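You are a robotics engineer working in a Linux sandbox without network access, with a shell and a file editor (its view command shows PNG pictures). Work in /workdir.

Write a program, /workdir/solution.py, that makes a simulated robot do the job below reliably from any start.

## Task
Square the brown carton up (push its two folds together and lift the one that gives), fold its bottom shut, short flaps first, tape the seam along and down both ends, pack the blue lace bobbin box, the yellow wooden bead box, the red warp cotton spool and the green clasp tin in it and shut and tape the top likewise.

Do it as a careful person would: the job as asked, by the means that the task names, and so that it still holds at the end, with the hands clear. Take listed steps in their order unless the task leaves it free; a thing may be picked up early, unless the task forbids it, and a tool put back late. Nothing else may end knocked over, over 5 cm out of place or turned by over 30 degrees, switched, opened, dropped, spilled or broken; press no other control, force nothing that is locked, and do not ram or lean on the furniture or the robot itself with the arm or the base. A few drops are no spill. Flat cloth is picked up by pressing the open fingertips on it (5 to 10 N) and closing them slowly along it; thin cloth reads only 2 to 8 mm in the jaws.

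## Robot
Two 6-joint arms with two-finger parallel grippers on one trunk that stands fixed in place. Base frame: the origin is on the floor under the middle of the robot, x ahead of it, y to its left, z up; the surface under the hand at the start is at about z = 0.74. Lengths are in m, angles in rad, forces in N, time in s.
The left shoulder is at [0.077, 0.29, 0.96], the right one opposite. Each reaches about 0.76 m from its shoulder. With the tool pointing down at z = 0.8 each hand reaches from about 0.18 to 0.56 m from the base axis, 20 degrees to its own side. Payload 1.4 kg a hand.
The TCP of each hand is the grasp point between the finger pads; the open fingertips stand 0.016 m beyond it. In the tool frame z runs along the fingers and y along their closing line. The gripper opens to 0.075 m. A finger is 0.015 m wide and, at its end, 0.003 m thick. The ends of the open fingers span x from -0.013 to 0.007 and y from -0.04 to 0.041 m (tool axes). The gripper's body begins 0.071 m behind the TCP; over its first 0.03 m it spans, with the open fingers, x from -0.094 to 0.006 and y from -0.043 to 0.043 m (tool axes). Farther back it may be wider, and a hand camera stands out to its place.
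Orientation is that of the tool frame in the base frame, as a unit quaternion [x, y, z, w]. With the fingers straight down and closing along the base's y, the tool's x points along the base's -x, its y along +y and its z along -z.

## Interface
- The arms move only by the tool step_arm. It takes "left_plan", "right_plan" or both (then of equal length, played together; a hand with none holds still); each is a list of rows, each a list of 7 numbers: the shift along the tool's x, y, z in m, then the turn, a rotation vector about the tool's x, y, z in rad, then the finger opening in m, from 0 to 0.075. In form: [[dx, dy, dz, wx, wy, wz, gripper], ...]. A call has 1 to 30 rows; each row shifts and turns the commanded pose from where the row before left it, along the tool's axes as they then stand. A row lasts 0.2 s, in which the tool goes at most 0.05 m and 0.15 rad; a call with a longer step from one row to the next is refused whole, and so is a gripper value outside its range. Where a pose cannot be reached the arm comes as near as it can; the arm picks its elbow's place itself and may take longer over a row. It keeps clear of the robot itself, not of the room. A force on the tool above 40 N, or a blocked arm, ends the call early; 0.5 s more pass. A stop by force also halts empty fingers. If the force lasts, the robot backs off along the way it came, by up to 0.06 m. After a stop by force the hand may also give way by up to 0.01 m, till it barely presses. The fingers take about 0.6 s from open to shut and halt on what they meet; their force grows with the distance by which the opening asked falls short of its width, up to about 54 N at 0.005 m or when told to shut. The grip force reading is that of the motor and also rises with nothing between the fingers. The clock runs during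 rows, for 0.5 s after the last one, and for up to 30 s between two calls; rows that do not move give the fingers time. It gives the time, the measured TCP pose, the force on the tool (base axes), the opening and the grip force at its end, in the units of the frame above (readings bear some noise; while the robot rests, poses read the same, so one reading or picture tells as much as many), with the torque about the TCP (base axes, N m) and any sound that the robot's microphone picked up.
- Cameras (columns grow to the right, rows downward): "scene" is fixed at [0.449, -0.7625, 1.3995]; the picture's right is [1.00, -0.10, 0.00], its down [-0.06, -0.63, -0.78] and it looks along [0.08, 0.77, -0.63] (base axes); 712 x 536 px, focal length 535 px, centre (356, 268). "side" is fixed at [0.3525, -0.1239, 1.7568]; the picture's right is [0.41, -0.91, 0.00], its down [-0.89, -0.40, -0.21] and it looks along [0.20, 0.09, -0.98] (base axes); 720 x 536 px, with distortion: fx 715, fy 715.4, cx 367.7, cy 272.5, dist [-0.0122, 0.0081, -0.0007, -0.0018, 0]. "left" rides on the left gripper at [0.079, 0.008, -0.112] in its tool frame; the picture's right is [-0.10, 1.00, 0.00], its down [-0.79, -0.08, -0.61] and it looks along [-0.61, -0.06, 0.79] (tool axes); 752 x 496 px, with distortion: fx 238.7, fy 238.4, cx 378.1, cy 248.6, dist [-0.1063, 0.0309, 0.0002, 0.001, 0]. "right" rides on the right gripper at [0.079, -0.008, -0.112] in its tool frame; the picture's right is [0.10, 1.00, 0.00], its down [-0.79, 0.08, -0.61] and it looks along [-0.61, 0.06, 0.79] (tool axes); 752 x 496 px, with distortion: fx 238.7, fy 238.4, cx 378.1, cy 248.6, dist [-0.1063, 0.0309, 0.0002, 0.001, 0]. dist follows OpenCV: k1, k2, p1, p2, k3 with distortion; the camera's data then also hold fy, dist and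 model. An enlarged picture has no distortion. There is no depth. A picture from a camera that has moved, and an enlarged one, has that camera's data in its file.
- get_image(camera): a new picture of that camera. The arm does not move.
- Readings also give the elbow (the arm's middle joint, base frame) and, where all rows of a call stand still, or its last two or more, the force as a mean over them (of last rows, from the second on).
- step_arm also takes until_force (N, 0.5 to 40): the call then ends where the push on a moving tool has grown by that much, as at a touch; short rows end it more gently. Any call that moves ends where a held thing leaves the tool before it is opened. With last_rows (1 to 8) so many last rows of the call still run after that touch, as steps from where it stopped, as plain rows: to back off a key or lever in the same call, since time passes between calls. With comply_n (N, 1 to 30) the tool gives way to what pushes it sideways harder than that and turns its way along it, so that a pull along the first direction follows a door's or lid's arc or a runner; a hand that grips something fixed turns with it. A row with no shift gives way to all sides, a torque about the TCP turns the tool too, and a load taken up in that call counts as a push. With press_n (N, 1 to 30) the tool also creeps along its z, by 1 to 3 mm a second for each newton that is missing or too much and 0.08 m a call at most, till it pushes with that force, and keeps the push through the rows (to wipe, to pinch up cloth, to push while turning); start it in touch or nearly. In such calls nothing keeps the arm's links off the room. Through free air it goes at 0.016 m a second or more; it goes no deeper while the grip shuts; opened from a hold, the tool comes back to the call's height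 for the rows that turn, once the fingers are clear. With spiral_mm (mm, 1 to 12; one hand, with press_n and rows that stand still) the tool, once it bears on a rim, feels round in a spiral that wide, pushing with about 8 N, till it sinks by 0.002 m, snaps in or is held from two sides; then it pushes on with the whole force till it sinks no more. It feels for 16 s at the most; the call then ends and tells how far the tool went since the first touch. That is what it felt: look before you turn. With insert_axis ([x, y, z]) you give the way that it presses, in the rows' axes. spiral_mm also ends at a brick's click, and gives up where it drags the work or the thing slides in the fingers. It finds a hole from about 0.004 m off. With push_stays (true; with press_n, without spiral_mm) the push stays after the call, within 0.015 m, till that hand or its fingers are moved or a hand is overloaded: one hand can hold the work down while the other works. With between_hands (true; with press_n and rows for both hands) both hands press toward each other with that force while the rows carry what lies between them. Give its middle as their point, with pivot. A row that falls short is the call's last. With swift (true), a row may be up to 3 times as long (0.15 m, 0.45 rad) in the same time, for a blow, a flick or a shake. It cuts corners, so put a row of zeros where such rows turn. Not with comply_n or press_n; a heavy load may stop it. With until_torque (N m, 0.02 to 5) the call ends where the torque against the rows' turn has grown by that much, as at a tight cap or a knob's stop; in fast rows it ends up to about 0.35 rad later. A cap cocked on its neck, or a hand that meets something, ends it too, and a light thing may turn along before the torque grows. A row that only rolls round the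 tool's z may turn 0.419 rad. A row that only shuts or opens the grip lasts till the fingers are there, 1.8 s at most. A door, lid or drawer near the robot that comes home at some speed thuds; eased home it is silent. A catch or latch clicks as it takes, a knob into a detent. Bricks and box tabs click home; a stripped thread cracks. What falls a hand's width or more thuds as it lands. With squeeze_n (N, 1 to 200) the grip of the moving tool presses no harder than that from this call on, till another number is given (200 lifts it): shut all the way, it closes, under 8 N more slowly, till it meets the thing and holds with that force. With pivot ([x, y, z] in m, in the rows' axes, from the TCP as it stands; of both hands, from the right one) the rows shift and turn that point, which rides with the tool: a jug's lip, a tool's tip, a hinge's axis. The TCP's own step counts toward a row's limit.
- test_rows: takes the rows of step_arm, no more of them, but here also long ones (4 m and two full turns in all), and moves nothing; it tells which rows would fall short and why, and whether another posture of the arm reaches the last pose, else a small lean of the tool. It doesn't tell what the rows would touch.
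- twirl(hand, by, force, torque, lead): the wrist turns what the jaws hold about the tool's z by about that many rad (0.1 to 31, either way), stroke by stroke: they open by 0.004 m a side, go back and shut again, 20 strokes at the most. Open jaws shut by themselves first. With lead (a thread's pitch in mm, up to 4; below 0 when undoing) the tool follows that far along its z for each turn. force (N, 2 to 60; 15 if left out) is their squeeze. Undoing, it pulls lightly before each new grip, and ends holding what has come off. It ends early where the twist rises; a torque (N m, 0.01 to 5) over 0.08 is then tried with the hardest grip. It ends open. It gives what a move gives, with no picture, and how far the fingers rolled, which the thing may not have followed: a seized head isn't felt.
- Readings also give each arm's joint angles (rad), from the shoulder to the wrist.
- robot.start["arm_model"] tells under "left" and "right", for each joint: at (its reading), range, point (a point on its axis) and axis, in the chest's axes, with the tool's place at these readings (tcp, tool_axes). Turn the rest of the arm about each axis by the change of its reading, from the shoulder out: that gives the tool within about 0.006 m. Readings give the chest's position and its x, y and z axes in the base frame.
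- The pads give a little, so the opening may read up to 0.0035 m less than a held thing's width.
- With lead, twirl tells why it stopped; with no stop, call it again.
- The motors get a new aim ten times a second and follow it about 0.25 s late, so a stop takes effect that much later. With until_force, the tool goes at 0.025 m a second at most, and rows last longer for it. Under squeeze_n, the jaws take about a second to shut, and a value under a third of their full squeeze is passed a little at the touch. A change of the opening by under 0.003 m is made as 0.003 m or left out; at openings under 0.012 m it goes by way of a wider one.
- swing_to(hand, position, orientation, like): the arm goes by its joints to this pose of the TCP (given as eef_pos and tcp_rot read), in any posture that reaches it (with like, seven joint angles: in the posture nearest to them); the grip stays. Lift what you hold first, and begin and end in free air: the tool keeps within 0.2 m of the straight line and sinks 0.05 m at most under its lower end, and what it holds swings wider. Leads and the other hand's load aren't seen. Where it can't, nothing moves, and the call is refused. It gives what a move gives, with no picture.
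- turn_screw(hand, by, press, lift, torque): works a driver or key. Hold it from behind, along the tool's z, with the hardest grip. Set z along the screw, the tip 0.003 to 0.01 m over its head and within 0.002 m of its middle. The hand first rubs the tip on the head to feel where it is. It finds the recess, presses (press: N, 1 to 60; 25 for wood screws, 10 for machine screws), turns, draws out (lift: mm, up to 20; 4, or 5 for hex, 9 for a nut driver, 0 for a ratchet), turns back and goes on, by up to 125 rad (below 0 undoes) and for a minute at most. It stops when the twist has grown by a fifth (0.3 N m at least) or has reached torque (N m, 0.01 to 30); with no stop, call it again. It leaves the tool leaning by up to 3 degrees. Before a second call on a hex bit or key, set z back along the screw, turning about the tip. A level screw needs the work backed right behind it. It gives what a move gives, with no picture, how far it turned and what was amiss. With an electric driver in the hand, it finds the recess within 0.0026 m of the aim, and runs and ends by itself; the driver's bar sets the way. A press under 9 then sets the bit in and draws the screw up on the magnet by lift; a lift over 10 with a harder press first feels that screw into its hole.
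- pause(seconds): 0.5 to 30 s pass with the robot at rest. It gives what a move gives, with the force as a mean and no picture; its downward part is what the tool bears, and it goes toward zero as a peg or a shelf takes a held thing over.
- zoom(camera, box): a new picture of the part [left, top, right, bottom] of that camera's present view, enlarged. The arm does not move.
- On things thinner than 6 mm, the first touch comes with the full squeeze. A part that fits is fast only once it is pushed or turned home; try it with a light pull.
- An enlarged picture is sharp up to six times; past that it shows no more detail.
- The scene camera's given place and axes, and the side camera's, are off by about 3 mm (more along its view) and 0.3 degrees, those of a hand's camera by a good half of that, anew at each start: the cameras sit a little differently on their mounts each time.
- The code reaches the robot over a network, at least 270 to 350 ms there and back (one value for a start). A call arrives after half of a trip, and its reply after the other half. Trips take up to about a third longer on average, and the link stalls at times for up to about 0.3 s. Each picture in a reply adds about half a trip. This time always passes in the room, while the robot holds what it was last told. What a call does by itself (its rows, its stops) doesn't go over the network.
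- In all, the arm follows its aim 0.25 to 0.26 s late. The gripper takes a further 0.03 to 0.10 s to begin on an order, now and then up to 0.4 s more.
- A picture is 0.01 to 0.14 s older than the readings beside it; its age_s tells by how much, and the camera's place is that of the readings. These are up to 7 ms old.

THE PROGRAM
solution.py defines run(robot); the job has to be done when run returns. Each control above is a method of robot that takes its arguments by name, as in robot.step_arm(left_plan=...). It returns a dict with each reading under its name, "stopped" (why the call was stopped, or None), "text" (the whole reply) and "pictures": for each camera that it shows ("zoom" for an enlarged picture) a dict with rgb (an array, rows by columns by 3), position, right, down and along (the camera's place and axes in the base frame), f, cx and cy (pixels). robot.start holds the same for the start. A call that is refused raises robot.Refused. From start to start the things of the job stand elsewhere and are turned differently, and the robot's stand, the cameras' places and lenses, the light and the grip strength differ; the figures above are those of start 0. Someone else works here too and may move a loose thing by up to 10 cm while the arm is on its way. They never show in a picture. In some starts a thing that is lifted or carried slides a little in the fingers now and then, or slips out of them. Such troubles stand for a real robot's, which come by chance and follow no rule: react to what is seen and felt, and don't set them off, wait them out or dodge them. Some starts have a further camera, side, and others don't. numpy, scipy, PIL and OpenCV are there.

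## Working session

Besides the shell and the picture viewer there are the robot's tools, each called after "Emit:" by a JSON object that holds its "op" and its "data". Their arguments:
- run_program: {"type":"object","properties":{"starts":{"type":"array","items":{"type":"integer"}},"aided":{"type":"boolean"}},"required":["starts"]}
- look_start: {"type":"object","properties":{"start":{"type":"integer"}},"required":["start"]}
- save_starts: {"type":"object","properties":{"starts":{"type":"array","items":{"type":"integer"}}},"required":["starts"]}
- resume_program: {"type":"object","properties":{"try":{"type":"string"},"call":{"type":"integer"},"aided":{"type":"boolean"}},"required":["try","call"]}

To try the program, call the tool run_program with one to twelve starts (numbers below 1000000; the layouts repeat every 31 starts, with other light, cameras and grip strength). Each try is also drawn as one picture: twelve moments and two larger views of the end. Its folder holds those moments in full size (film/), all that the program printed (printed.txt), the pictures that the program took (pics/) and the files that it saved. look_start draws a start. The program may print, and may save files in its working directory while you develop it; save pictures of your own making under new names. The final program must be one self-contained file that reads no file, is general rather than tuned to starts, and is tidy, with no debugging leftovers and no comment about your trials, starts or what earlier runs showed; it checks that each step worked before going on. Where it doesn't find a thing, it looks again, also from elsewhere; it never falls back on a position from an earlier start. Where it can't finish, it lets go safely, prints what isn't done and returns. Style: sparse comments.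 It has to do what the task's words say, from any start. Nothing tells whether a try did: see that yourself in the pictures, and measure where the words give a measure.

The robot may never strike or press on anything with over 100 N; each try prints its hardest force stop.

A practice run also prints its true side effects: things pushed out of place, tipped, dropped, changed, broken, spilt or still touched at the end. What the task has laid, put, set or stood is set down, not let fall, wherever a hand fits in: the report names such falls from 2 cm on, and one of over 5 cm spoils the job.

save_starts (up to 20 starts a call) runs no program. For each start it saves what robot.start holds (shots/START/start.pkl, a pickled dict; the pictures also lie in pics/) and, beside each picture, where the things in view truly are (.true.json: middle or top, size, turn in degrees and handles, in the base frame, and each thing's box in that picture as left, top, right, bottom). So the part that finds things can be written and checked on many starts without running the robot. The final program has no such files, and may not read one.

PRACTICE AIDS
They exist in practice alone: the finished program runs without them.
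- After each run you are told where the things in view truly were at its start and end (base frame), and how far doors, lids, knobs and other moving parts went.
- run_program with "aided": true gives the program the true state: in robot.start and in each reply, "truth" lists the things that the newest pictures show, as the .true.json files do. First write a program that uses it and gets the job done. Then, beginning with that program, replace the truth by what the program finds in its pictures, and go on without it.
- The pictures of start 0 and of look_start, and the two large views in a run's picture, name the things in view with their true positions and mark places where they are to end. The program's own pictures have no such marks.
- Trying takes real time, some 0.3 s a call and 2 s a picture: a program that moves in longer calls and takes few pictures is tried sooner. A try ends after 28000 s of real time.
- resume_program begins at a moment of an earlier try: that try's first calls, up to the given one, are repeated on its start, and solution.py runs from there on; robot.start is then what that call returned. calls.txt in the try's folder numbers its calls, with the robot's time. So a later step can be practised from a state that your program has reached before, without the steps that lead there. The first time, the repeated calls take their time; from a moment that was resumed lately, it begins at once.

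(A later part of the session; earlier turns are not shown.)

```bash
cd /workdir/src; cat e_find.py f_carton.py
```

```text
# ---------------------------------------------------------------- finding things

CELL = 0.005
GRID = np.stack(np.meshgrid(np.arange(0.1, 0.95, CELL), np.arange(-0.8, 0.6, CELL), indexing='ij'), axis=-1)
FAULT_SPREAD = vec(0.008, 0.015, 0.02, 0.035, 0.025, 0.045, 0.008, 0.008, 0.008, 0.004, 0.004, 0.004)
SURVEY = {'left': rad([(26, 8, 94, 62, 86, -51), (-1, 10, 109, 44, 54, -87), (81, 9, 134, 36, 145, -93),
                       (75, -1, 140, 13, 136, -83), (-8, -23, 147, 44, 40, 87), (37, 27, 86, 54, 90, 40)]),
          'right': rad([(18, 10, 100, 59, 94, -33), (7, 5, 124, 33, 77, -85), (62, -29, 147, 58, 139, -102),
                        (40, -7, 114, 61, 130, 14), (-15, 31, 88, 76, 52, 93), (-30, -2, 151, 8, 39, 96)])}


class Plan:
    """The table from above, put together from several views."""

    def __init__(self, views, height=0.02):
        points = np.dstack([GRID, np.full(GRID.shape[:2], TABLE + height)])
        self.colours = [v.colours(points) for v in views]
        self.weights = [v.sees(points.reshape(-1, 3)).reshape(GRID.shape[:2]) * v.focal[0] ** 2 * max(v.pose.p[2] - TABLE - height, 0)
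                        / np.linalg.norm(points - v.pose.p, axis=2) ** 3 for v in views]

    def share(self, test):
        return (sum(w * test(c) for c, w in zip(self.colours, self.weights)) / (sum(self.weights) + 1e-9)).astype(np.float32)

    def spots(self, parts, period=np.pi):
        """The likeliest places of a thing on the grey table, best first."""
        parts = [(np.vstack(solids), self.share(paint.covers)) for solids, paint, _ in parts if isinstance(paint, Paint)]
        span = int(max(np.linalg.norm(corners[:, :2], axis=1).max() for corners, _ in parts) / CELL) + 6
        yaws = np.arange(0, period, rad(6 if span > 25 else 18))
        scores = np.zeros((len(yaws), *GRID.shape[:2]))
        for score, yaw in zip(scores, yaws):
            for corners, share in parts:
                inside = np.zeros((2 * span + 1,) * 2, np.uint8)
                corners = flat_pose((0, 0, 0), yaw)(corners)[:, 1::-1] / CELL + span
                cv2.fillConvexPoly(inside, cv2.convexHull(np.rint(corners).astype(np.int32)), 1)
                around = cv2.dilate(inside, np.ones((11, 11))) - inside
                score += cv2.filter2D(share, -1, inside / inside.sum() - around / around.sum(), borderType=cv2.BORDER_CONSTANT)
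        best = scores.max(axis=0) * np.minimum(ndimage.uniform_filter(self.share(GREY.covers), 2 * span + 9) / 0.35, 1)
        peaks = np.argwhere((best == ndimage.maximum_filter(best, 15)) & (best > 0.04))
        peaks = sorted(map(tuple, peaks), key=lambda p: -best[p])[:8]
        log('   spots', [(GRID[p], round(best[p], 2)) for p in peaks])
        return [on_table((*GRID[p], yaws[scores[:, p[0], p[1]].argmax()])) for p in peaks]


def slots_side(views, pose):
    """The flat carton's pose, turned so that the slots of its upper layer lie on its left half."""
    def darkness(y):
        total = 0
        for v in views:
            line = pose([(x, y, 0.01) for x in (-0.11, -0.09, -0.07, 0.07, 0.09, 0.11)])
            across = line[v.sees(line)][:, None] + np.arange(-0.012, 0.0121, 0.001)[:, None] * pose.R[:, 1]
            light = v.sample(v.rgb, v.project(across))[..., 0]
            total += (1 - light.min(axis=1) / (np.median(light, axis=1) + 1)).sum()
        return total
    return pose if darkness(0.03) > darkness(-0.03) else pose.turned(UP, np.pi)


def locate(views, parts, guess, spread=(0.015, 0.15), reach=24):
    fit = Fit(views, lambda x: moved(flat_pose((x[0], x[1], guess.p[2]), x[2]), parts), numbers(guess), np.repeat(spread, (2, 1))).solve(reach)
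    return flat_pose((*fit.x[:2], guess.p[2]), fit.x[2]), fit


def find(views, name, known, plan=None):
    """The thing's pose on the table, or None."""
    guesses = (plan or Plan(views)).spots(SHAPES[name], 2 * np.pi if name == 'gun' else np.pi)
    if name in ITEMS and 'gun' in known:
        guesses = [g for g in guesses if clear_of_box(vec((*g.p + 0.02 * UP, 0)), *bounds(known['gun'], SHAPES['gun'])) > 0]
    best, most = None, 0.4
    for guess in guesses[:3]:
        turns = rad([0, 45, 90, 135] if name in ITEMS and name not in ROUND else [0])
        pose, fit = max((locate(views, SHAPES[name], guess.turned(UP, a), (0.012, 0.2)) for a in turns), key=lambda found: found[1].support)
        if name == 'carton':
            pose, fit = locate(views, SHAPES[name], slots_side(views, pose), (0.005, 0.03), 8)
        log('   find', name, numbers(pose), round(fit.support, 2), int(fit.hits.sum()))
        if fit.support > most and fit.hits.sum() > 15:
            best, most = pose, fit.support
        if most > 0.6:
            break
    return best


def table_map(views, things):
    """For each cell of the grid, how far inside the table's open top it lies."""
    def hull(cells):
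        return cv2.fillConvexPoly(np.zeros(GRID.shape[:2], np.uint8), cv2.convexHull(np.rint(cells[:, ::-1]).astype(np.int32)), 1) > 0

    grey = Plan(views, 0).share(lambda c: GREY.covers(c) & (np.abs(np.log(c[..., 1] + 0.01)) < 0.45)) > 0.5
    covered = {name: hull((pose(np.vstack([s for solids, _, _ in SHAPES[name] for s in solids]))[:, :2] - GRID[0, 0]) / CELL)
               for name, pose in things.items()}
    top = grey | ndimage.binary_dilation(np.any(list(covered.values()), axis=0), iterations=3)
    parts = ndimage.label(ndimage.binary_opening(top, iterations=3))[0]
    top = parts == np.median(parts[covered['carton']])
    top = ndimage.binary_fill_holes(top) & hull(np.argwhere(ndimage.binary_opening(top & grey, iterations=3)))
    return ndimage.distance_transform_edt(top) * CELL


class Robot(Arms):
    """The arms and the cameras, and where the things are."""

    def __init__(self, robot):
        super().__init__(robot)
        pictures = robot.start['pictures']
        self.mount = {h: self.reading(h).inv() * camera_pose(pictures[h]) for h in HANDS}
        self.fixed = {c: (camera_pose(p), (0.003, 0.005)) for c, p in pictures.items() if c not in HANDS}
        self.packed, self.doubts = {}, []
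        self.carton = self.table = self.home = self.taping = None
        self.load = {h: NOTHING for h in HANDS}

    def view(self, camera, pic):
        balls = {h: arm_balls(h, self.read(h), self.opening(h), self.load[h]) for h in HANDS}
        if camera in self.fixed:
            pose, slack = self.fixed[camera]
            return View(pic, pose, np.vstack(list(balls.values())) + (0, 0, 0, 0.018), camera, slack)
        pose = self.read(camera) * self.mount[camera]
        own = balls.pop(camera)
        own = own[np.linalg.norm(own[:, :3] - pose.p, axis=1) > own[:, 3] + 0.078] + (0, 0, 0, 0.008)
        view = View(pic, pose, np.vstack([own, balls.popitem()[1] + (0, 0, 0, 0.018)]), camera)
        view.reading = self.reading(camera)
        return view

    def inland(self, points):
        return ndimage.map_coordinates(self.table, ((np.atleast_2d(points)[:, :2] - GRID[0, 0]) / CELL).T, order=0)

    def look(self, *cameras):
        return [self.view(c, self.robot.get_image(camera=c)['pictures'][c]) for c in cameras]

    def aim(self, view, fault):
        return actual(view.name, view.reading, fault) * self.mount[view.name]

    def adopt(self, hand, fault, views):
        self.correct(hand, fault)
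        for v in views:
            if v.name == hand:
                pose = self.aim(v, fault)
                v.balls, v.pose = placed(pose * v.pose.inv(), v.balls), pose

    def calibrate(self, views):
        """Finds the things, and from their outlines in all views the faults of the arms."""
        carton = Plan(views, 0.01).spots(SHAPES['carton'])
        if not carton:
            raise Trouble('no flat carton is in sight')
        x, spread = numbers(carton[0]), (0.012, 0.012, 0.06)
        for h in 'right', 'left':
            fit = Fit([v for v in views if v.name == h or v.name in self.fixed], lambda x: moved(on_table(x), SHAPES['carton']),
                      np.r_[x, np.zeros(12)], np.r_[spread, FAULT_SPREAD],
                      lambda x, v: self.aim(v, x[3:]) if v.name == h else v.pose).solve(42)
            log('   arm', h, fit.x, fit.support)
            x, spread = fit.x[:3], (0.004, 0.004, 0.015)
            self.adopt(h, fit.x[3:], views)
        plan, found = Plan(views), {}
        for name in SHAPES:
            if pose := find(views, name, found, plan):
                found[name] = pose
        if 'carton' not in found:
            raise Trouble('the flat carton is not seen clearly')
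        faults = lambda x, h: x[12:24] if h == 'right' else x[:12]
        fit = Fit(views, lambda x: [p for k, name in enumerate(found) for p in moved(on_table(x[24 + 3 * k:]), SHAPES[name])],
                  np.r_[np.zeros(24), np.ravel([numbers(p) for p in found.values()])],
                  np.r_[FAULT_SPREAD, FAULT_SPREAD, (0.02, 0.02, 0.1) * len(found)],
                  lambda x, v: self.aim(v, faults(x, v.name)) if v.name in HANDS else v.pose)
        fit.all[:24] = np.r_[FAULT['left'], FAULT['right']]
        fit.improve(12).improve(6).improve(4)
        log('   all', fit.x[:12], fit.x[12:24], round(fit.support, 2), (fit.hits.sum(axis=1) / (fit.counts.sum(axis=1) + 1)).round(2))
        for h in HANDS:
            self.adopt(h, faults(fit.x, h), views)
        for k, v in enumerate(views):
            if v.name in self.fixed:
                self.fixed[v.name] = fit.camera(k), (0.0015, 0.0015)
        self.things.update({name: on_table(fit.x[24 + 3 * k:]) for k, name in enumerate(found)})
        self.table = table_map(views, self.things)

    def feel(self, **poses):
        """Lowers the fingertips onto the table, and corrects their length by the height at which they bear."""
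        self.move(**{h: p.shifted(0.008 * UP) for h, p in poses.items()}, step=0.02)
        for depth in np.arange(0.002, 0.025, 0.005):
            self.move(**{h: p.shifted(-depth * UP) for h, p in poses.items()}, rest=1)
            for h in [h for h, p in poses.items() if self.read(h).p[2] - p.p[2] + depth > 0.0055]:
                tips = placed(self.read(h), hand_balls(self.opening(h)))
                longer = ((tips[:, 2] - tips[:, 3]).min() - TABLE) / -poses.pop(h).R[2, 2]
                log('   longer', h, longer)
                self.mount[h] = self.mount[h].shifted((0, 0, -longer))
                self.correct(h, FAULT[h] + longer * np.eye(12)[11])
            if not poses:
                return
        raise Trouble('a fingertip found no table to stand on')

    def survey(self):
        views = [self.view(c, pic) for c, pic in self.robot.start['pictures'].items()]
        for left, right in zip(SURVEY['left'], SURVEY['right']):
            go(self, [PLATFORM, (flat_pose((0.5, 0, TABLE), 0), (0.5, 0.8, 0.06))], left=tool('left', left), right=tool('right', right))
            views += self.look(*HANDS)
        return views


# ---------------------------------------------------------------- watching the carton

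class Carton:
    """The opened carton: its pose, its skew and the angles of the flaps at both ends."""

    def __init__(self, pose, skew=0.0, upper=(0, 0, 0, 0), lower=(0, 0, 0, 0)):
        self.pose, self.skew, self.upper, self.lower = pose, skew, np.array(upper, float), np.array(lower, float)
        self.middle = pose((0, 0, -0.05))
        self.place = on_table((*self.middle[:2], bearing(pose.R[:, 1]) - np.pi / 2))
        self.tilt = np.arctan2(self.place.R[:, 0] @ pose.R[:, 2], pose.R[2, 2])
        self.support = 0.0

    def parts(self):
        return moved(self.pose, open_carton(self.skew, self.upper, self.lower))

    def bounds(self):
        return bounds(self.pose, open_carton(self.skew, self.upper, self.lower))

    def panels(self):
        """Boxes for the walls and the flaps."""
        walls = [(flat_pose((0, 0, -0.05), 0).shifted(s * vec(*at, 0)), vec(*half, 0.05)) for s in (1, -1)
                 for at, half in (((0.07, 0), (0.0015, 0.1)), ((0, 0.1), (0.07, 0.0015)))]
        return [(self.pose * pose, half) for pose, half in walls + flaps(1, self.upper) + flaps(-1, self.lower)]

    def resting(self, place, tilt):
        """This carton on the table, its middle over the place, rolled about the seam's direction."""
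        pose = place * Pose((0, 0, 0), rot_y(tilt)) * flat_pose((0, 0, 0.05), 0)
        lowest = pose(np.vstack(open_carton(self.skew, self.upper, self.lower)[0][0]))[:, 2].min()
        return Carton(pose.shifted((TABLE - lowest) * UP), self.skew, self.upper, self.lower)

    def other_end(self):
        return Carton(self.pose * Pose((0, 0, -0.1), rot_y(np.pi)), -self.skew, self.lower[[1, 0, 2, 3]], self.upper[[1, 0, 2, 3]])

    def fitted(self, views, loose=0.06, hanging=False):
        def carton(x):
            pose = self.pose.turned(self.pose.R[:, 1], x[4]).turned(UP, x[3], self.middle).shifted(x[:3])
            return Carton(pose, x[5], x[6:10], x[10:])
        spread = (0.008, 0.008, 0.008, 0.06, 0.2, 0.04) if hanging else (0.012, 0.012, 1e-4, 0.08, 1e-4, 0.04)
        fit = Fit(views, lambda x: carton(x).parts(), np.r_[np.zeros(5), self.skew, self.upper, self.lower],
                  np.r_[spread, loose * np.ones(4), np.where(self.lower > 1, 1e-4, 0.04)]).solve()
        found = carton(fit.x)
        found.support = fit.support
        log('   carton', numbers(found.place), np.degrees([found.place.yaw, found.tilt, found.skew, *found.upper, *found.lower]).round(),
            round(fit.support, 2))
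        return found

    def sought(self, views):
        """This carton where its bulk best covers what is brown in the views."""
        points = np.dstack([GRID[::3, ::3], np.full(GRID[::3, ::3].shape[:2], TABLE + 0.08)]).reshape(-1, 3)
        points = points[np.linalg.norm(points - self.middle, axis=1) < 0.42]
        seen = [points[v.sees(points)] for v in views]
        brown = [np.where(CARD.covers(v.colours(p)), 1, -1) for v, p in zip(views, seen)]
        planes = np.unique(ConvexHull(self.place.inv()(np.vstack(self.parts()[0][0]))).equations.round(3), axis=0)

        def cost(*x):
            back = on_table(x).inv()
            return -sum(b[np.isfinite(struck(planes, back(v.pose.p), (p - v.pose.p) @ back.R.T))].sum() for v, p, b in zip(views, seen, brown))
        here = numbers(self.place)
        return self.resting(on_table(cheapest(cost, *zip(here - (0.16, 0.16, 1), here + (0.16, 0.16, 1)))[0]), self.tilt)

    def variants(self, which, angle):
        """This carton with one or both of two upper flaps at another angle."""
        return [Carton(self.pose, self.skew, np.where(np.isin(range(4), some), angle, self.upper), self.lower)
                for some in (which[:1], which[1:], which)]

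    def short_flaps_down(self, view):
        """Where an upright short flap would be, a look along the seam meets the dark inside or the table."""
        def gone(y):
            points = self.pose(np.mgrid[-0.055:0.055:12j, y:y:1j, 0.012:0.058:12j].reshape(3, -1).T)
            colours = view.colours(points[view.sees(points)])
            if len(colours) < 50:
                return False
            dark, light = np.percentile(colours[:, 0] + 0.05, (5, 95))
            log('   gone', round(CARD.covers(colours).mean(), 2), round(light / dark, 1))
            return CARD.covers(colours).mean() < 0.5 or light > 5 * dark
        return gone(0.1) and gone(-0.1)

    def taped(self, views):
        """How much deeper the colour is along the seam than beside it: on top, and down both ends."""
        def contrast(points, normal):
            found = []
            for v in views:
                lines = [self.pose(vec(*points) + (x, 0, 0)) for x in (-0.048, -0.011, 0.011, 0.048)]
                seen = np.all([v.sees(line) for line in lines], axis=0)
                facing = unit(v.pose.p - lines[1].mean(axis=0)) @ self.pose.R @ normal
                if facing > 0.35 and seen.sum() > 3:
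                    depth = np.array([hue_and_depth(v.colours(line[seen]))[1] for line in lines])
                    found.append(np.percentile(depth[1:3].mean(axis=0) - depth[::3].min(axis=0), 25))
            return max(found, default=np.nan)
        top = contrast([(0, y, 0.002) for y in np.linspace(-0.085, 0.085, 12)], UP)
        return vec(top, *[contrast([(0, s * 0.1015, z) for z in np.linspace(-0.04, -0.01, 8)], vec(0, s, 0)) for s in (1, -1)])


def watching(hand, target, distance=0.25, lean=rad(38), aside=0.0):
    out = heading(bearing(target - shoulder(hand)) + aside)
    R = frame(mix(-UP, out, lean), -out)
    return eased(hand, Pose(target - R @ (-0.01, 0, distance), R))


def bounds(pose, parts):
    corners = np.vstack([s for solids, _, _ in parts for s in solids])
    return Pose(pose((corners.min(axis=0) + corners.max(axis=0)) / 2), pose.R), np.ptp(corners, axis=0) / 2


def room(A, *without):
    """Boxes that the hands keep clear of."""
    boxes = [PLATFORM, WALL] + [bounds(pose, SHAPES[name]) for name, pose in A.things.items() if name not in without]
    return boxes + ([A.carton.bounds()] if A.carton and 'carton' not in without else [])


def look_all(A):
    return A.look(*HANDS, *A.fixed)


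def step_back(A, target, aside=0.0):
    go(A, room(A), left=watching('left', target, 0.28, rad(48), rad(-20) + aside), right=watching('right', target, aside=rad(8) + aside),
       grip={h: OPEN for h in HANDS})


def inspect(A, loose=0.06):
    """Steps back from the opened carton and measures it; searches for it if it is not as supposed."""
    def merit(carton):
        return carton.support + 0.15 * (carton.lower.max() > 1 and (carton.other_end().taped(views) > 0.17).any())

    guesses, views = [A.carton] + A.doubts, []
    for aside, enough in (0, 0.49), (rad(25), 0.46), (rad(-20), 0.42):
        step_back(A, A.carton.middle, aside)
        views += look_all(A)
        found = max((g.fitted(views, loose) for g in guesses), key=merit)
        if found.support < 0.6:
            found = max([g.sought(views).fitted(views, loose).fitted(views, loose) for g in guesses] + [found], key=merit)
        if found.support > enough:
            A.carton, A.doubts = found, []
            truth(A)
            return views
    raise Trouble('the carton is not seen clearly')


def approach(A, grip, **poses):
    """Brings the hands near the opened carton, and makes sure that it is still there."""
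    go(A, room(A), grip, **poses)
    found = A.carton.fitted(look_all(A))
    if found.support < 0.35 or not found.place.near(A.carton.place, 0.015, 8):
        raise Trouble('the carton has moved')
    return found
```

```bash
cd /workdir/src; cat f_things.py k_pack.py l_job.py
```

```text
# ---------------------------------------------------------------- loose things

def seek(A, name):
    """Looks for a thing around its last place, then all over the table."""
    last = [A.things.pop(name).p] if name in A.things else []
    for target in last + [vec(0.48, y, TABLE) for y in (0.18, -0.45, -0.1)]:
        hand = min(HANDS, key=lambda h: abs(target[1] - shoulder(h)[1]))
        rest(A, other(hand))
        go(A, room(A), **{hand: watching(hand, target + 0.06 * UP, 0.24, rad(35))})
        pose = find(look_all(A), name, A.things)
        if pose:
            A.things[name] = pose
            return
    raise Trouble(f'the {name} is nowhere to be seen')


def whereabouts(A, name):
    if name not in A.things:
        seek(A, name)
    return A.things[name]


def spot(A, name, *cameras):
    """Measures a thing's place anew; tells whether it is about where it was."""
    before = A.things[name]
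    pose, fit = locate(A.look(*cameras), SHAPES[name], before, (0.012, 1e-3 if name in ROUND else 0.15))
    log('   spot', name, numbers(before), numbers(pose), round(fit.support, 2), int(fit.hits.sum()), true_of(A, name))
    if fit.support > 0.4:
        A.things[name] = pose
    else:
        seek(A, name)
    return fit.support > 0.4 and pose.near(before, 0.014, 12)


def take(A, hand, name, width, pose, opening):
    """Grips a thing after a last look at it; gives the pose of the grip."""
    grip = A.things[name].inv() * pose
    go(A, room(A), {hand: opening}, **{hand: eased(hand, pose.back(0.075), rad(3))})
    if not spot(A, name, hand):
        raise Trouble(f'the {name} has moved')
    pose = A.things[name] * grip
    A.move(**{hand: pose.back(0.035)})
    error = np.clip(A.read(hand).p - A.cmd[hand].p, -0.006, 0.006)
    A.move(**{hand: pose.shifted(-0.7 * error)}, step=0.015, rest=1)
    A.jaws(hand, 0, 30 if name in ROUND else 12 if name in ITEMS else 200)
    if not -0.008 < A.opening(hand) - width < 0.018:
        raise Trouble(f'the fingers missed the {name}')
    A.held[hand] = name, width, pose, opening
    return pose


def release(A, hand, pose):
    opening = A.held.pop(hand)[3]
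    A.load[hand] = NOTHING
    A.jaws(hand, opening)
    A.move(**{hand: eased(hand, pose.back(0.075), rad(3))})


def set_down(A, hand, pose):
    A.move(**{hand: pose.shifted(0.012 * UP)})
    A.move(**{hand: pose.shifted(-0.001 * UP)}, step=0.007, rest=1)
    release(A, hand, pose)


def outline_points(name, pose):
    centre, half = bounds(pose, SHAPES[name])
    grid = np.mgrid[-1:1:9j, -1:1:5j, 0:1].reshape(3, -1).T
    return np.column_stack([centre(grid * half)[:, :2], np.full(len(grid), TABLE + 0.005), np.zeros(len(grid))])


def free_place(A, name, wish, gap, taken=()):
    """The place nearest to the wish where a thing lies on the table, that far from all else."""
    boxes = room(A, name) + list(taken)
    for shift in sorted(np.mgrid[-0.24:0.25:0.015, -0.24:0.25:0.015, 0:1].reshape(3, -1).T, key=np.linalg.norm):
        points = outline_points(name, wish.shifted(shift))
        if np.percentile(A.inland(points), 15) > 0.012 and min(clear_of_box(points, *b) for b in boxes) > gap:
            return wish.shifted(shift)
    raise Trouble(f'the table has no room for the {name}')


def hardship(hand, pose, opening, boxes, gap=0.006):
    """Zero for a pose well within reach and clear of everything, one at the limit of either."""
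    clear = clear_of_room(arm_balls(hand, pose, opening), boxes)
    return max(0, 1 - margin(hand, [pose]) / rad(9)) ** 2 + max(0, 1 - clear / gap) ** 2


def item_grip(name, pitch, depth, along=0.0):
    R = frame(mix(-UP, heading(0), pitch), -heading(0))
    return Pose(vec(along, 0, ITEMS[name][1][2] - depth) + R @ (0.003, 0, -0.008), R)


def plan_shift(A, hand, name, goal):
    """The easiest way to move an item; a box that lies awkwardly far out is taken askew."""
    _, width, height = ITEMS[name][1]
    boxes = room(A, name)

    def way(spin, pitch, side, askew, opening, depth, swing):
        start = A.things[name].turned(UP, spin if name in ROUND else np.pi * round(spin / np.pi))
        grip, pad, end = item_grip(name, pitch, depth), start((0, 0, height - depth)), goal.turned(UP, swing)
        return start, (start * grip).turned(start.R[:, 0], side, pad).turned(UP, askew, pad), end, end * grip

    def cost(spin, pitch, side, askew, opening, depth, swing):
        start, pick, _, put = way(spin, pitch, side, askew, opening, depth, swing)
        wishes = pitch / 1.2, side / 0.3, askew / 0.4, (0.018 - depth) / 0.02, loose * wrap(swing, np.pi) / 0.6
        poses = put, put.back(0.075), pick.back(0.075)
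        return np.square(wishes).sum() + 3 * (hardship(hand, pick, opening, boxes + [bounds(start, SHAPES[name])])
                                              + sum(hardship(hand, p, opening, boxes) for p in poses))

    loose = name not in ROUND
    x, price = cheapest(cost, (-np.pi, np.pi), (-0.5, 1.05), (-0.4 * loose, 0.4 * loose), (-0.55 * loose, 0.55 * loose),
                        (width + 0.012, min(OPEN, width + 0.03)), (0.008, 0.02), (-np.pi, np.pi))
    log('   plan', hand, name, np.degrees(x[[1, 2, 3, 6]]).round(), x[4:6], round(price, 2))
    return price, *way(*x)[1:], x[4]


def shift_item(A, name, goal):
    width = ITEMS[name][1][1]
    for _ in range(4):
        plans = {h: plan_shift(A, h, name, goal) for h in HANDS}
        hand = min(HANDS, key=lambda h: plans[h][0] + 0.2 * SIDE[h])
        _, pick, end, put, opening = plans[hand]
        rest(A, other(hand))
        pick, start = take(A, hand, name, width, pick, opening), A.things[name]
        if A.opening(hand) < width + 0.004:
            break
        # Caught by its corners only, it is drawn nearer over the table.
        A.things[name] = free_place(A, name, start.shifted(0.07 * heading(bearing(shoulder(hand) - start.p))), 0.008)
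        pick = pick.shifted(A.things[name].p - start.p)
        A.move(**{hand: pick}, step=0.012)
        release(A, hand, pick)
        spot(A, name, hand)
    else:
        raise Trouble(f'the {name} gives no hold')
    A.load[hand] = item_balls(name, put.inv() * end)
    A.move(**{hand: eased(hand, pick.shifted(0.065 * UP), rad(3))})
    go(A, room(A, name), **{hand: eased(hand, put.shifted(0.065 * UP), rad(3))})
    set_down(A, hand, put)
    A.things[name] = end
    spot(A, name, hand)


def item_balls(name, pose):
    length, width, height = ITEMS[name][1]
    return placed(pose, np.array([(x, 0, height / 2, 0.55 * width) for x in np.linspace(-0.5, 0.5, 3) * (length - width)]))


def rest(A, hand):
    """Takes a hand to its own side."""
    pose = watching(hand, vec(0.47, -0.285 * SIDE[hand], TABLE), 0.26, rad(25))
    if not A.cmd[hand].near(pose, 0.02, 10):
        go(A, room(A), **{hand: pose})


# ---------------------------------------------------------------- packing

STAGE = on_table((0.405, 0.055, rad(8)))
FLOOR = -0.099
# Where in the carton each item is lowered, and how far it is then slid along the seam.
SLOTS = dict(zip(ITEMS, ((0.012, 0.015, 0), (-0.014, 0.046, 0.011), (-0.012, -0.022, 0.015), (-0.004, -0.063, 0))))


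def contents(A, *without):
    return [bounds(A.carton.pose * pose, SHAPES[name]) for name, pose in A.packed.items() if name not in without]


def plan_pack(A, name):
    """The right hand's grip that suits both the item where it lies and a free place in the carton."""
    length, width, height = ITEMS[name][1]
    *wish, slide = SLOTS[name]
    outside = room(A, name, 'carton') + A.carton.panels()[:8]
    inside = A.carton.panels()[:8] + contents(A)
    opening = min(OPEN, width + 0.024)
    corners = item_shape(name)
    rim = np.column_stack([np.vstack([corners, (corners + np.roll(corners, 2, axis=0)) / 2]), np.zeros(2 * len(corners))])

    def way(spin, pitch, depth, along, lean, x, y, swing):
        start = A.things[name].turned(UP, spin if name in ROUND else np.pi * round(spin / np.pi))
        grip = item_grip(name, pitch, depth, along * (length - width))
        slot = A.carton.pose * flat_pose((x, y, FLOOR), np.copysign(np.pi / 2, y) + swing)
        end = slot.turned(slot.R[:, 0], lean)
        return slot, start * grip, end.shifted((slot.p[2] - end(corners)[:, 2].min()) * UP) * grip

    def cost(spin, pitch, depth, along, lean, x, y, swing):
        slot, pick, put = way(spin, pitch, depth, along, lean, x, y, swing)
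        wishes = (0.018 - depth) / 0.02, along / 2, lean / 0.4, (x - wish[0]) / 0.03, (y - wish[1]) / 0.03, swing / 0.5
        gap = min(clear_of_box(placed(slot, rim), *box) for box in inside)
        return (np.square(wishes).sum() + max(0, 1 - gap / 0.012) ** 2
                + sum(hardship('right', pose, opening, outside, 0.012) for pose in (pick, pick.back(0.075)))
                + hardship('right', put.shifted(slide * A.carton.pose.R[:, 1]), width + 0.004, inside, 0.008))

    x, price = cheapest(cost, (-np.pi, np.pi), (-0.55, 0.65), (0.01, 0.02), (-0.8, 0.8), (-0.2, 0.2), (-0.03, 0.03), (-0.07, 0.07), (-0.3, 0.3))
    log('   pack', name, np.degrees(x[[0, 1, 4, 7]]).round(), x[[2, 3, 5, 6]], round(price, 2))
    return price, *way(*x), opening


def over_carton(A, pose):
    return eased('right', A.carton.pose * pose.shifted(0.195 * UP), rad(3))


def find_packed(A, name, *guesses):
    """Looks for the item on the carton's floor, and notes its place if it is there."""
    views = look_all(A)
    carton = A.carton.fitted(views)
    A.carton = carton if carton.support > 0.45 else A.carton
    hiding = [pose(CUBE * half) for pose, half in A.carton.panels()[:8] + contents(A, name)]
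    parts = lambda x: [(s, paint, hiding) for s, paint, _ in moved(A.carton.pose * flat_pose((*x[:2], FLOOR), x[2]), SHAPES[name])]
    anywhere = np.mgrid[-0.04:0.04:4j, -0.07:0.07:5j, 0:2.4:1j if name in ROUND else 4j].reshape(3, -1).T
    for tries, enough in ([numbers(g) for g in guesses], 0.35), (anywhere, 0.45):
        fits = [Fit(views, parts, x, (0.012, 0.012, 1e-3 if name in ROUND else 0.2)).solve(24) for x in tries]
        fit = max(fits, key=lambda f: f.support, default=None)
        if fit:
            log('   packed', name, fit.x, round(fit.support, 2), int(fit.hits.sum()), true_of(A, name))
        if fit and fit.support > enough:
            A.packed[name] = flat_pose((*fit.x[:2], FLOOR), fit.x[2])
            return True
    return False


def shove(A, name, pose):
    """Pushes an item against the far wall, to leave room for the fingers beside it."""
    x, y, _ = pose.p
    half = ITEMS[name][1][1] / 2

    def at(x, height):
        return A.carton.pose * tip_pose((x, y, FLOOR + height), (0.1 + 4.5 * x, 0.15, -1), (0, -1, 0))

    near, far = x - half - 0.014, 0.0685 - 2 * half - 0.001
    A.move(right=at(near, 0.06), grip={'right': 0})
    A.move(right=at(near, 0.012), step=0.015)
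    A.move(right=[at(far, 0.012), at(far - 0.008, 0.012), at(0, 0.06)], step=0.01)
    return flat_pose((0.068 - half, y, FLOOR), np.pi / 2)


def pack(A, name):
    width = ITEMS[name][1][1]
    bring(A, PACKING, 0.035, 12)
    if name not in A.things:
        rest(A, 'left')
        go(A, room(A), right=over_carton(A, flat_pose((0, -0.02, FLOOR), np.pi / 2) * item_grip(name, 0.2, 0.015)))
        if find_packed(A, name):
            return
        seek(A, name)
    stage = free_place(A, name, STAGE, 0.02)
    if np.linalg.norm(A.things[name].p - stage.p) > 0.04 or plan_pack(A, name)[0] > 1:
        shift_item(A, name, stage)
    rest(A, 'left')
    price, slot, pick, put, opening = plan_pack(A, name)
    if price > 2.5 or np.linalg.norm(A.things[name].p - stage.p) > 0.06:
        raise Trouble(f'the {name} lies awkwardly')
    slot, put = [A.carton.pose.inv() * pose for pose in (slot, put)]
    pick = take(A, 'right', name, width, pick, opening)
    A.load['right'] = item_balls(name, pick.inv() * A.things[name])
    A.move(right=eased('right', pick.shifted(0.09 * UP), rad(3)))
    A.carton = approach(A, None, right=over_carton(A, put))
    box, slide = A.carton.pose, vec(0, SLOTS[name][2], 0)
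    del A.things[name]
    A.move(right=[over_carton(A, put), box * put.shifted(0.05 * UP)], step=0.02)
    A.move(right=box * put.shifted(0.014 * UP), step=0.012)
    error = np.clip(A.read('right').p - A.cmd['right'].p, -0.004, 0.004)
    log('   lowering', error)
    A.move(right=[(box * put.shifted(d)).shifted(-0.7 * error) for d in (0, slide)], step=0.007, rest=1)
    del A.held['right']
    A.load['right'], slot = NOTHING, slot.shifted(slide)
    A.jaws('right', width + 0.006)
    A.move(right=box * put.shifted(slide).back(0.04), step=0.015)
    if not A.packed:
        slot = shove(A, name, slot)
    A.move(right=[eased('right', box * put.shifted(0.1 * UP), rad(3)), over_carton(A, put)])
    A.jaws('right', OPEN)
    if not find_packed(A, name, slot):
        raise Trouble(f'the {name} is not seen in the carton')


# ---------------------------------------------------------------- the job

WORKPLACE = on_table((0.44, -0.15, 0)), (0.18, 0.235, 0.1)


def get_ready(A):
    A.calibrate(A.survey())
    A.taping = taping_place(A)
    log('   taping', numbers(A.taping))
    for name in SHAPES:
        whereabouts(A, name)


def clear_table(A):
    """Takes the tape gun and the items out of the carton's way."""
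    def put_aside(A, name):
        points = outline_points(name, whereabouts(A, name))
        if min(clear_of_box(points, *WORKPLACE), *[clear_of_box(points, *box) - 0.012 for box in sweep]) < 0:
            shift_item(A, name, free_place(A, name, on_table((0.47, 0.25, 0)), 0.035, sweep + [WORKPLACE]))

    flat = whereabouts(A, 'carton')
    sweep = [bounds(flat.toward(SQUARING, t), SHAPES['carton']) for t in np.linspace(0.2, 1, 5)]
    insist(A, ready_gun, sweep)
    for name in sorted(ITEMS, key=lambda n: whereabouts(A, n).p[0]):
        insist(A, put_aside, name)


def open_up(A):
    for _ in range(8):
        see_flat(A)
        start = A.things['carton']
        if start.near(SQUARING, 0.022, 7):
            return square(A)
        drag(A, on_table((*SQUARING.p[:2], start.yaw + np.clip(wrap(SQUARING.yaw - start.yaw), -0.6, 0.6))))
    raise Trouble('the flat carton does not come to its place')


def shut(A, most):
    inspect(A)
    if A.carton.upper[:2].max() < rad(25):
        if not A.carton.place.near(A.taping, 0.11, 52):
            bring(A, A.taping)
        before = A.carton.upper.copy()
        fold_short(A, most)
        views = inspect(A)
        if not A.carton.short_flaps_down(views[0]):
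            A.carton.upper = np.minimum(before, 0)
            raise Trouble('a short flap stays up')
    if not A.carton.place.near(A.taping, 0.03, 9):
        bring(A, A.taping, 0.03, 9)
    fold_long(A)
    inspect(A, 0.12)
    if A.carton.upper[:2].min() < rad(32):
        raise Trouble('a long flap stays up')


def seal(A):
    bring(A, A.taping, 0.025, 6.5)
    tape(A)
    views = inspect(A)
    near_end = watching('right', A.carton.pose((0, -0.1, -0.03)), 0.18, rad(54), rad(75))
    go(A, room(A), right=eased('right', near_end * flat_pose((0, 0, 0), rad(22))))
    depth = A.carton.taped(views + A.look('right'))
    log('   taped', depth)
    if not (depth > 0.1).all():
        raise Trouble('the tape does not cover the seam and both ends')


def open_top(A):
    bring(A, PACKING, 0.018, 6)
    spread(A)
    A.doubts = A.carton.variants([2, 3], rad(-5))
    inspect(A, 0.15)
    if A.carton.upper[2:].max() > rad(-16):
        raise Trouble('a short flap stands in the way')


def put_back(A):
    shift_gun(A, A.home)
    if not A.things['gun'].near(A.home, 0.03, 15):
        raise Trouble('the tape gun is not back in its place')


def withdraw(A, hand):
    if hand in A.held:
        name, _, pose, _ = A.held[hand]
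        rest(A, other(hand))
        A.move(**{hand: eased(hand, A.read(hand).back(0.03).shifted(0.06 * UP))})
        go(A, room(A, name), **{hand: eased(hand, pose.shifted(0.08 * UP))})
        set_down(A, hand, pose)
    A.load[hand] = NOTHING
    A.move(**{hand: A.read(hand)}, grip={hand: min(OPEN, A.opening(hand) + 0.008)}, squeeze_n=200)
    A.move(**{hand: eased(hand, A.read(hand).back(0.06).shifted(0.02 * UP))}, step=0.02)
    A.reset(hand)


def let_go(A):
    """Draws both hands back and sets down what is held; an arm that finds no way is first swung to its side."""
    for h in sorted(HANDS, key=lambda h: h in A.held):
        for again in False, True:
            try:
                if again:
                    A.reset(h, tool(h, rad([-10, 5, 85, 65, 90, 0])))
                withdraw(A, h)
                break
            except (Trouble, A.robot.Refused) as trouble:
                print(f'While letting go: {trouble}')
                log('!!LETGO', trouble)


def insist(A, step, *arguments):
    for _ in range(8):
        try:
            if A.held:
                raise Trouble('a hand cannot set its load down')
            return step(A, *arguments)
        except (Trouble, A.robot.Refused) as trouble:
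            print(f'Setback: {trouble}')
            log('!!SETBACK', step.__name__, trouble)
            reason = trouble
            let_go(A)
    raise Stuck(reason)


JOB = [('find the things', get_ready),
       ('make room', clear_table),
       ('square the carton up', open_up),
       ('stand it bottom up', upend),
       ('fold the bottom shut', shut, 157),
       ('tape the bottom', seal),
       ('change ends', change_ends),
       ('turn the carton over', turn_over),
       ('open the top', open_top),
       *[(f'pack the {name}', pack, name) for name in ITEMS],
       ('fold the top shut', shut, 150),
       ('tape the top', seal),
       ('put the tape gun back', put_back)]
```

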